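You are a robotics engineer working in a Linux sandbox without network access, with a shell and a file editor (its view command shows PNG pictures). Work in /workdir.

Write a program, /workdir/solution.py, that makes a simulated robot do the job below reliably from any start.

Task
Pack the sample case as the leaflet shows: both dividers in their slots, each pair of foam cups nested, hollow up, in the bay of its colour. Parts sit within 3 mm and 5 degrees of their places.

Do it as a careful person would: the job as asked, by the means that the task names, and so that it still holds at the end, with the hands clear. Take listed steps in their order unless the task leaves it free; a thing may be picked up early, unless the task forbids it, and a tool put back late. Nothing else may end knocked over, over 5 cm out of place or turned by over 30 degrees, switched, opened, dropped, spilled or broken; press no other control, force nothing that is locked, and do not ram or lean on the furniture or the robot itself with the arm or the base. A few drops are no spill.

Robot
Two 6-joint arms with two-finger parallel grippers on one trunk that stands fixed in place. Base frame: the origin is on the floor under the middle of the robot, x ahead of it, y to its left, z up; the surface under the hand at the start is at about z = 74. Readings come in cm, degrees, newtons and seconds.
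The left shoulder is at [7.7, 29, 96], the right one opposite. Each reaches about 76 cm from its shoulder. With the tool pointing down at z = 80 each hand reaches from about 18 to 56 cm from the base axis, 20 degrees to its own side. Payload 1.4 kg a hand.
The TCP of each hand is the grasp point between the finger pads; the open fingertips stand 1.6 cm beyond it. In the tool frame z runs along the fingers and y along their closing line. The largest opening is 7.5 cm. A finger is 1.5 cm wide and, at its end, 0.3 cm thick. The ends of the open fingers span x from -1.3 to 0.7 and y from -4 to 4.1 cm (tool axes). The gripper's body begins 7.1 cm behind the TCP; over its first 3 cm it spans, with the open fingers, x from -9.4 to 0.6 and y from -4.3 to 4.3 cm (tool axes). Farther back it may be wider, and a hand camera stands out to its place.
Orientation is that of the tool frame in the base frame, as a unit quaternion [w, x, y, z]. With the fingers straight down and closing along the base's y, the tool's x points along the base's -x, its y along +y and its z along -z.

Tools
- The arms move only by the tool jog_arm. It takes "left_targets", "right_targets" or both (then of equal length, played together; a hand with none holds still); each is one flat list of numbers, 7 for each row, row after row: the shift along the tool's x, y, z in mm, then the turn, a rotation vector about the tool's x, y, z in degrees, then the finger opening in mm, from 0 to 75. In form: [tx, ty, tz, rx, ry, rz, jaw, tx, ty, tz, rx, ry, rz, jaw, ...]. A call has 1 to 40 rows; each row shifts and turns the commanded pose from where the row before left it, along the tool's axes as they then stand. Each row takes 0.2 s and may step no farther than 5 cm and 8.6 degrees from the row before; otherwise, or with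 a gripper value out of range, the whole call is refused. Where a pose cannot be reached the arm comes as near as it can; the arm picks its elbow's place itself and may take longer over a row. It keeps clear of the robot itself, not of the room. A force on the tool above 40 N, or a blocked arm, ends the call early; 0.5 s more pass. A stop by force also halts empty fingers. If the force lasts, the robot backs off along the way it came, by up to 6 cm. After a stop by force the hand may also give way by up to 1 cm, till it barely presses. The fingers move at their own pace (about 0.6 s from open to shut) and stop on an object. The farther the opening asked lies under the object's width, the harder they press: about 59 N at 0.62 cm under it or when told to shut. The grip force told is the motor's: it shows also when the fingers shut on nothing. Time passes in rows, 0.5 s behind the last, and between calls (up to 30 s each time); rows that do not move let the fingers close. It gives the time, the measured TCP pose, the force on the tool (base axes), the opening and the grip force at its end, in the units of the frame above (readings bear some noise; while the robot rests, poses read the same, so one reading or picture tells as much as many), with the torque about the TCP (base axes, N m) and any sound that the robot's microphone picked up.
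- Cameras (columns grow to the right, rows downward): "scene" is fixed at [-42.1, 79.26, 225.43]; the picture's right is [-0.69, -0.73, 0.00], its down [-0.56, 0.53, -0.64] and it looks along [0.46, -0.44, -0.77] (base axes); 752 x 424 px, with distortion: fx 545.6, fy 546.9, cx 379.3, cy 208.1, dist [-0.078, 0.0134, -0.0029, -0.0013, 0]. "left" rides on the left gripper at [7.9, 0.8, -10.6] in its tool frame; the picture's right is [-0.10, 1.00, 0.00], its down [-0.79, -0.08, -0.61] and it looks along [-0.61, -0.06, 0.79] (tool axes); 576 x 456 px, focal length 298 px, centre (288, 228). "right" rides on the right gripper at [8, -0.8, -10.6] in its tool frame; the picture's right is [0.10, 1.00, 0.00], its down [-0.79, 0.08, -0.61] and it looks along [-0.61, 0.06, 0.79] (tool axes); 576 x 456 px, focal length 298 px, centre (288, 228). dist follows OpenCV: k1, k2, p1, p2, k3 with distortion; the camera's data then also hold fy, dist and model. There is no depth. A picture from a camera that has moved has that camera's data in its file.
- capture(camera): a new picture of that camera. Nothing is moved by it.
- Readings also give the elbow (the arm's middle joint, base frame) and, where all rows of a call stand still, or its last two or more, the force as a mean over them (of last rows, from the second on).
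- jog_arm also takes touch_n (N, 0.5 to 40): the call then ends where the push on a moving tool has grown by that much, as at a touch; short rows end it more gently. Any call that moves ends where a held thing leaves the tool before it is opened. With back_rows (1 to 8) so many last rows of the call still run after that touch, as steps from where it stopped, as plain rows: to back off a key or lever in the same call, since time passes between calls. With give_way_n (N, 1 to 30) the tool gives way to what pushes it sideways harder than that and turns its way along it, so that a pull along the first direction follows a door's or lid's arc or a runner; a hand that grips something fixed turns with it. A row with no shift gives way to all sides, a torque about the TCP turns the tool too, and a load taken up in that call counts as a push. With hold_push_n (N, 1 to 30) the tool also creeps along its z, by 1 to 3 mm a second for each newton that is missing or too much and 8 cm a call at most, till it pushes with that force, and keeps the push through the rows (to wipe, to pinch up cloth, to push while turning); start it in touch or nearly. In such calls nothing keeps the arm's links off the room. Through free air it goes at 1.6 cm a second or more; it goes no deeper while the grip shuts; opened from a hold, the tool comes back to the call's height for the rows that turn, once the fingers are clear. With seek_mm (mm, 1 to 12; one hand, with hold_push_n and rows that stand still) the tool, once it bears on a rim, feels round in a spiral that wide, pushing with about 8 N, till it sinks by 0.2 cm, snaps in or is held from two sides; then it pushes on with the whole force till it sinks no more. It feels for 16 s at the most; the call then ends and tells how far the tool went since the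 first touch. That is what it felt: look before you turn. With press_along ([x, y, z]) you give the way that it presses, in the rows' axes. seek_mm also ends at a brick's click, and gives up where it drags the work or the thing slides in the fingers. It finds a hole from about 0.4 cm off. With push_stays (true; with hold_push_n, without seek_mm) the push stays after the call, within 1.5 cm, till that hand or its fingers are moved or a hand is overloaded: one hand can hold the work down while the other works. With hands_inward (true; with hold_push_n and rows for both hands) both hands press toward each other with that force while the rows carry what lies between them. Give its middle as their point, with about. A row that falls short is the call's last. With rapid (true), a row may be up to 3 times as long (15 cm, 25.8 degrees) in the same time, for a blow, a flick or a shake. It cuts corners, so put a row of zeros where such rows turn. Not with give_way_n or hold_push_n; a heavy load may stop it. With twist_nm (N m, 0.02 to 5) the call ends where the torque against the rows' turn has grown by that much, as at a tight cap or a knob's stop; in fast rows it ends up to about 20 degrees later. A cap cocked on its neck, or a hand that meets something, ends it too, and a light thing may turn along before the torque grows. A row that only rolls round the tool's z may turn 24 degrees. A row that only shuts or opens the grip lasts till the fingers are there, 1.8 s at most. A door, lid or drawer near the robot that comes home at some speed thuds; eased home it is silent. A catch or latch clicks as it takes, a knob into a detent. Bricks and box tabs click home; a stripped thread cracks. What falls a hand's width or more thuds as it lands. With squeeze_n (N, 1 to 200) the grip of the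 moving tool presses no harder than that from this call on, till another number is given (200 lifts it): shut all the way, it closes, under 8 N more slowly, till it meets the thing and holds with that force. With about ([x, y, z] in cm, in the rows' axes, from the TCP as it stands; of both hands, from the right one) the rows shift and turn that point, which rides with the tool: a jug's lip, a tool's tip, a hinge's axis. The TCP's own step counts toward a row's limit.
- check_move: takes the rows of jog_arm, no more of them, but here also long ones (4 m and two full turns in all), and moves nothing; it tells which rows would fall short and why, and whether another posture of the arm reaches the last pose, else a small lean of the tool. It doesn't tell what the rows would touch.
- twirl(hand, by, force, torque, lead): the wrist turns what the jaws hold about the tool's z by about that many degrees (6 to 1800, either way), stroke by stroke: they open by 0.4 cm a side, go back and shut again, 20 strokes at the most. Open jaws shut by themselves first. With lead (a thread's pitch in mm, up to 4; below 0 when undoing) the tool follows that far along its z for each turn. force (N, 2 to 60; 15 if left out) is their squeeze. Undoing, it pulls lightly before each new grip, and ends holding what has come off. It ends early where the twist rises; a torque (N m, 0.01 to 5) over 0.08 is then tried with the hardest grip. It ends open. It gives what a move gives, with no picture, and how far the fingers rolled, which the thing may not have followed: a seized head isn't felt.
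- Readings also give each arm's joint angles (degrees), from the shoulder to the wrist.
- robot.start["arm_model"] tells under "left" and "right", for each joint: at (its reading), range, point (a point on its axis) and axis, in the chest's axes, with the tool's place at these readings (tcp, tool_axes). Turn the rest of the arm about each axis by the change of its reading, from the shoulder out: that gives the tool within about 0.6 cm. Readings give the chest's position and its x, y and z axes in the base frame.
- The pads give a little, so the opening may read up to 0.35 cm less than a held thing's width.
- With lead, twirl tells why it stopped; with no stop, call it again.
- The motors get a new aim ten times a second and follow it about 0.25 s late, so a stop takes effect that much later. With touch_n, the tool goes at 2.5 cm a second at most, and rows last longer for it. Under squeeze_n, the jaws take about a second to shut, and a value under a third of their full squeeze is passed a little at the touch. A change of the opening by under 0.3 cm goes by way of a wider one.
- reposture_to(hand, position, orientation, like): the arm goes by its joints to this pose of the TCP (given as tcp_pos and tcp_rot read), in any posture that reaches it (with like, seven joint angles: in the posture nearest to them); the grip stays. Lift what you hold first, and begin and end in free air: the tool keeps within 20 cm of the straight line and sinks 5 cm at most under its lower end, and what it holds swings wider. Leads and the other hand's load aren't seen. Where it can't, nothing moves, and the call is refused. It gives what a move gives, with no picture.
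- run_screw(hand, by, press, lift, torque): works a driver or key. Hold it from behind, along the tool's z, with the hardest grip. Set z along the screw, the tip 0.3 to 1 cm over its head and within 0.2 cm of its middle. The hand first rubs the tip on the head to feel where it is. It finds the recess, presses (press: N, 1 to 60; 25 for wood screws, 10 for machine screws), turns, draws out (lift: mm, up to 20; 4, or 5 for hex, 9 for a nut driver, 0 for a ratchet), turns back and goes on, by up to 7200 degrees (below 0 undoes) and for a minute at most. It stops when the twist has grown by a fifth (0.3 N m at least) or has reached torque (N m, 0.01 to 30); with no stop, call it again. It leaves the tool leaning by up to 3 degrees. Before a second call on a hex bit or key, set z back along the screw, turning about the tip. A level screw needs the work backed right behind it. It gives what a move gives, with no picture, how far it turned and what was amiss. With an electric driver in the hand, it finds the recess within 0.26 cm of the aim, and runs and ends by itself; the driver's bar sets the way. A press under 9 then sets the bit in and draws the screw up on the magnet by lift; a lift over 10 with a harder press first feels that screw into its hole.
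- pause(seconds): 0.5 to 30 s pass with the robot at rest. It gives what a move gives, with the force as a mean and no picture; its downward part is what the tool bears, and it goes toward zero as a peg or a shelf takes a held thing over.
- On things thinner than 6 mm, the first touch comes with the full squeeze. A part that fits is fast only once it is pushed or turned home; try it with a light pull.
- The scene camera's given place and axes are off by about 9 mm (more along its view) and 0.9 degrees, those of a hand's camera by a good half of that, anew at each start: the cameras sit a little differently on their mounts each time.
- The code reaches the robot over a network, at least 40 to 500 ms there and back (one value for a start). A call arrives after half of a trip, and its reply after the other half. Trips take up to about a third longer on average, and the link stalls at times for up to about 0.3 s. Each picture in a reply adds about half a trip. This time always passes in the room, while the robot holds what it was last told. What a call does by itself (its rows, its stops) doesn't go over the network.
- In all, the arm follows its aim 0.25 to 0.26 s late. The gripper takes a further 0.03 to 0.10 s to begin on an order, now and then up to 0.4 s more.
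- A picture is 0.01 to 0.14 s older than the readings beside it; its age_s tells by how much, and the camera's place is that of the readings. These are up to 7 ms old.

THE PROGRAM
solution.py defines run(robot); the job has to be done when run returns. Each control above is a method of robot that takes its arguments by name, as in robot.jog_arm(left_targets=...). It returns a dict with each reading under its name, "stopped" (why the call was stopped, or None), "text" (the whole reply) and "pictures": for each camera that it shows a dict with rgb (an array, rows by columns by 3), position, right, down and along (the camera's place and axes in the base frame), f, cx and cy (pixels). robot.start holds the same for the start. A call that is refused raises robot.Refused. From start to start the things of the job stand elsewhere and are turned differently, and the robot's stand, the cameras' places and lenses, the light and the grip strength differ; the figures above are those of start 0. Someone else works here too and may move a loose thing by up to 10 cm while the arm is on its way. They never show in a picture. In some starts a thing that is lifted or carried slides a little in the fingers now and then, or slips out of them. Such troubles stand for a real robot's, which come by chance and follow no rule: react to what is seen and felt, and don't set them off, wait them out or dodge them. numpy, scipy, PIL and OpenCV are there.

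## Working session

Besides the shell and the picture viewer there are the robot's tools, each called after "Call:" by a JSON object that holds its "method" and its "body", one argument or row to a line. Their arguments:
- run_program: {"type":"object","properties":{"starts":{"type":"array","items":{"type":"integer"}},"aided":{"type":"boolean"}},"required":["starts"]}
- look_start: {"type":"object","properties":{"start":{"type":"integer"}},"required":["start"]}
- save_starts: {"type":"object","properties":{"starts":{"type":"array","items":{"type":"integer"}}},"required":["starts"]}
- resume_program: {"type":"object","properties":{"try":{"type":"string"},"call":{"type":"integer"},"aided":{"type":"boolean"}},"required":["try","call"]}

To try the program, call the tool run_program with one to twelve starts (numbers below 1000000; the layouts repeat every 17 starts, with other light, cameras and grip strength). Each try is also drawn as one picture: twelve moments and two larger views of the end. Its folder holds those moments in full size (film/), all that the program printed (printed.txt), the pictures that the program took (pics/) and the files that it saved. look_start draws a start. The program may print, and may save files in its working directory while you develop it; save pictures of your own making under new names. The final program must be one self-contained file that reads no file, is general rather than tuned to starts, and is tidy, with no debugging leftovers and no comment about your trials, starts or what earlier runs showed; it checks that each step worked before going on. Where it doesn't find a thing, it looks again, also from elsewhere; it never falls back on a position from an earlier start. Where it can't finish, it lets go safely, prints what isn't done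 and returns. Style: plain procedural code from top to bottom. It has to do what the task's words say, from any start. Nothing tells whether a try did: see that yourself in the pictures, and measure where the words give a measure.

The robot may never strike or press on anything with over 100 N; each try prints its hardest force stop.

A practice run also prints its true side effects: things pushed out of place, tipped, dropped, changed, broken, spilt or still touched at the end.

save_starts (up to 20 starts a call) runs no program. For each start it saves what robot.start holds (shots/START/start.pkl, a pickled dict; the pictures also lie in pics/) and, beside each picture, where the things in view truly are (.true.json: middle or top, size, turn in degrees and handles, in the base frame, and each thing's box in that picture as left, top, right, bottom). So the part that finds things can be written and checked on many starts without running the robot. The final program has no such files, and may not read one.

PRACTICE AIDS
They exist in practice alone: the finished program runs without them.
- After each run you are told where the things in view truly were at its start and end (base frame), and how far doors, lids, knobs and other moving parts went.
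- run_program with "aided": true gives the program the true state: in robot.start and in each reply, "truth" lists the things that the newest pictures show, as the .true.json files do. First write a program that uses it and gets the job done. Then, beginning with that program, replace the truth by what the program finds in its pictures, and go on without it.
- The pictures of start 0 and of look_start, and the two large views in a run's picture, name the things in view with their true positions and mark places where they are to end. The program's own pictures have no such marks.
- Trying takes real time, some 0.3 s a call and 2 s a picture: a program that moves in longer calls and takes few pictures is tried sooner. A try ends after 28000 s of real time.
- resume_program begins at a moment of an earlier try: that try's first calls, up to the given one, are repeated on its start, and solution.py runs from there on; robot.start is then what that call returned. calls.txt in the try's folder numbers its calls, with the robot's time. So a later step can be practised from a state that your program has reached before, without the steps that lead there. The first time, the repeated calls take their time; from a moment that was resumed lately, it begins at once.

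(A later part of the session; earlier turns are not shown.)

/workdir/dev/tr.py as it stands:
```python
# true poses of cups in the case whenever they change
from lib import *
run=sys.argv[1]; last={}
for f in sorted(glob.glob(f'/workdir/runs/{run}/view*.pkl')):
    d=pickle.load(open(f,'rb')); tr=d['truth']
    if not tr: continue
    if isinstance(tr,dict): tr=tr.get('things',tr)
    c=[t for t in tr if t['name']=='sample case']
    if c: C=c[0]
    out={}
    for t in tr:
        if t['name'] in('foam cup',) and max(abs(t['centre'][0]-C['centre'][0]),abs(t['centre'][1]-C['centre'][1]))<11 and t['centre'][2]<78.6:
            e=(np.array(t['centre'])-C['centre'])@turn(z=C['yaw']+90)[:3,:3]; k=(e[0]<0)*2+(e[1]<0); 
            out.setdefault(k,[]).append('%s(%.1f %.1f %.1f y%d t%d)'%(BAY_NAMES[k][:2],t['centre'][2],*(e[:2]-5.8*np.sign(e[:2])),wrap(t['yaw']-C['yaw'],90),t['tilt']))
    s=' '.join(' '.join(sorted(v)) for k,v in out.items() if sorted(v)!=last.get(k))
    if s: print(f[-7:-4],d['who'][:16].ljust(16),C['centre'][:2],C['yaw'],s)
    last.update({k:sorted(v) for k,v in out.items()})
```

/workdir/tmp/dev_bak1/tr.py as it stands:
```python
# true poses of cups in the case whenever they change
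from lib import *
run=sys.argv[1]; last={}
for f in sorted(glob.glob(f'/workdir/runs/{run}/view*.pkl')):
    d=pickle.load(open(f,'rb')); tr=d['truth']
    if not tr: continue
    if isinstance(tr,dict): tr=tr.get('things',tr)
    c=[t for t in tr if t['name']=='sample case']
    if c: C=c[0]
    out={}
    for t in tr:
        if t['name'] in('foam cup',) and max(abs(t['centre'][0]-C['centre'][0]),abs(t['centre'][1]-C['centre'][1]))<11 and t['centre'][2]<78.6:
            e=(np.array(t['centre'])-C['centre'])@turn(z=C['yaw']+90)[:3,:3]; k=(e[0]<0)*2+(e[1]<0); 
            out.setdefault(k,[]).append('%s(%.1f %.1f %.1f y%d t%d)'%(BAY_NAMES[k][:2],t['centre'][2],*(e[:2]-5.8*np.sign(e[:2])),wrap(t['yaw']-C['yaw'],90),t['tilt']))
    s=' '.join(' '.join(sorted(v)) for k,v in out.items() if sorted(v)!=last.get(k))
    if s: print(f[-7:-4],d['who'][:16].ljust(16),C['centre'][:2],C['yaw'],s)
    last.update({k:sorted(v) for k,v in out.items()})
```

```bash
cd /workdir/dev; python3 tr.py 014_start4; grep 'move\|release\|RESULT' ../runs/014_start4/log.txt; grep -A2 'at grip' ../runs/014_start4/log.txt | grep held
```

```text
005 sight_work<set_d [46.0, 5.5] -90.0 bl(78.1 -0.1 0.0 y0 t0)
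006 set_down<run<<mo [46.0, 5.5] -90.0 bl(77.2 -0.0 0.1 y0 t0)
007 let_go<set_down< [46.0, 5.5] -90.0 bl(77.1 0.2 0.2 y0 t1)
008 set_down<run<<mo [46.0, 5.5] -90.0 bl(77.0 0.1 0.2 y0 t0)
016 set_down<run<<mo [46.0, 5.5] -90.0 bl(77.0 0.1 0.2 y0 t0) bl(78.2 -0.1 0.0 y-1 t0)
017 let_go<set_down< [46.0, 5.5] -90.0 bl(77.1 0.3 0.0 y0 t1) bl(77.7 0.2 -0.1 y-1 t3)
018 set_down<run<<mo [46.0, 5.5] -90.0 bl(77.0 0.3 0.0 y0 t0) bl(77.7 0.2 -0.1 y0 t3)
024 sight_work<set_d [46.0, 5.5] -90.0 pi(78.1 -0.1 -0.1 y0 t0)
025 set_down<run<<mo [46.0, 5.5] -90.0 pi(77.3 -0.0 -0.1 y0 t0)
026 let_go<set_down< [46.0, 5.5] -90.0 pi(77.0 -0.0 -0.2 y0 t1)
027 set_down<run<<mo [46.0, 5.5] -90.0 bl(77.0 0.3 0.0 y0 t0) bl(77.7 0.2 -0.1 y0 t2) pi(77.0 -0.0 -0.2 y0 t0)
035 set_down<run<<mo [46.0, 5.5] -90.0 pi(77.0 -0.0 -0.2 y0 t0) pi(78.1 -0.0 -0.1 y0 t0)
036 let_go<set_down< [46.0, 5.5] -90.0 pi(77.0 0.2 0.1 y1 t0) pi(77.6 0.2 0.1 y0 t1)
043 sight_work<set_d [46.0, 5.5] -90.0 be(78.2 0.0 -0.2 y0 t0)
044 sight_work<set_d [46.0, 5.5] -90.0 be(78.3 -0.1 0.0 y0 t0)
045 set_down<run<<mo [46.0, 5.5] -90.0 be(77.3 0.0 0.0 y0 t0)
046 let_go<set_down< [46.0, 5.5] -90.0 be(77.0 0.0 0.2 y0 t0)
054 set_down<run<<mo [46.0, 5.5] -90.0 be(77.0 0.2 0.2 y0 t0) be(78.0 0.0 0.0 y0 t1)
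055 let_go<set_down< [46.0, 5.5] -90.0 be(77.0 0.2 0.2 y0 t0) be(77.7 0.1 0.0 y0 t3)
062 sight_work<set_d [46.0, 5.5] -90.0 wh(78.1 -0.1 0.0 y0 t0)
063 sight_work<set_d [46.0, 5.5] -90.0 wh(78.1 -0.1 -0.1 y0 t0)
064 set_down<run<<mo [46.0, 5.5] -90.0 wh(77.3 0.1 -0.2 y0 t1)
065 let_go<set_down< [46.0, 5.5] -90.0 wh(77.0 0.1 -0.1 y0 t0)
074 set_down<run<<mo [46.0, 5.5] -90.0 wh(77.0 0.1 -0.2 y0 t1) wh(78.0 0.0 0.0 y0 t0)
075 let_go<set_down< [46.0, 5.5] -90.0 wh(77.1 0.0 -0.1 y4 t2) wh(78.0 -0.1 0.1 y3 t1)
076 set_down<run<<mo [46.0, 5.5] -90.0 wh(77.0 -0.3 -0.4 y4 t0) wh(77.6 -0.3 -0.5 y5 t1)
move black cup left 1.99 1
   release [-0.04  0.01 -0.13  0.23 -0.08 -0.17] gap -0.05 az [-0.91 -0.41]
RESULT black cup [ 0.18  0.18 -0.05 -0.05 -0.23 -0.29] 103 0.89 True
move black cup left 1.42 0
   release [-0.02  0.02  0.05 -0.12 -0.2   0.08] gap 0.09 az [-0.9   0.45]
RESULT black cup [ 0.21 -0.11 -0.18 -1.33  1.12  0.68] 107 0.87 True
move pink cup left 2.62 1
   release [ 0.02  0.05 -0.01 -0.03 -0.34  0.07] gap -0.02 az [-0.22  0.98]
RESULT pink cup [ 0.02 -0.17 -0.03 -0.52 -0.11  0.62] 91 0.97 True
move pink cup right 1.41 0
   release [-0.02 -0.01  0.02  0.12 -0.3   0.07] gap 0.11 az [-0.74 -0.67]
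RESULT pink cup [ 0.18  0.18 -0.14  1.09  0.66  0.25] 107 0.88 True
move beige cup left 3.21 0
   release [ 0.01 -0.06  0.02 -0.03 -0.14  0.02] gap -0.01 az [-0.98 -0.2 ]
RESULT beige cup [ 0.08  0.19 -0.04 -0.16 -0.24  0.12] 112 0.97 True
move beige cup left 1.41 0
   release [ 0.03 -0.01  0.    0.06  0.12  0.01] gap 0.02 az [-0.83 -0.56]
RESULT beige cup [ 0.03 -0.03 -0.08 -2.95  1.24  0.37] 101 0.88 True
move white cup left 2.02 1
   release [ 0.05 -0.01  0.01 -0.11 -0.26 -0.01] gap 0.12 az [0.16 0.99]
RESULT white cup [ 0.13 -0.08 -0.01 -0.46  0.06  0.3 ] 83 0.97 True
move white cup right 1.41 1
   release [-0.02  0.   -0.02  0.14 -0.12  0.28] gap -0.09 az [-0.52 -0.85]
RESULT white cup [-0.34 -0.33 -0.17 -2.35  0.91  4.44] 85 0.8 True
   held black cup [ 0.1   0.18 -0.02 -1.5  -0.77  2.81] 112 0.95 True 1 width 0.2
   held black cup [-0.11 -0.26 -0.11  1.59  0.88 -3.26] 105 0.93 True 1 width 0.4
   held pink cup [ 0.04  0.08 -0.28 -2.34 -0.39 -2.12] 93 0.98 True 1 width 0.2
   held pink cup [ 0.27  0.43 -0.3  -5.57  1.22  0.87] 101 0.93 True 1 width 0.28
   held beige cup [ 0.15  0.13 -0.16 -2.44 -0.03 -1.78] 112 0.97 True 1 width 0.22
   held beige cup [-0.13  0.1  -0.09 -1.05  1.36  5.96] 103 0.92 True 1 width 0.27
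   held white cup [ 0.11 -0.22 -0.23  1.98  0.02 -0.68] 88 0.98 True 1 width 0.24
   held white cup [-0.26 -0.15 -0.07  0.95  0.49 -5.43] 91 0.88 True 8 width 0.32
```

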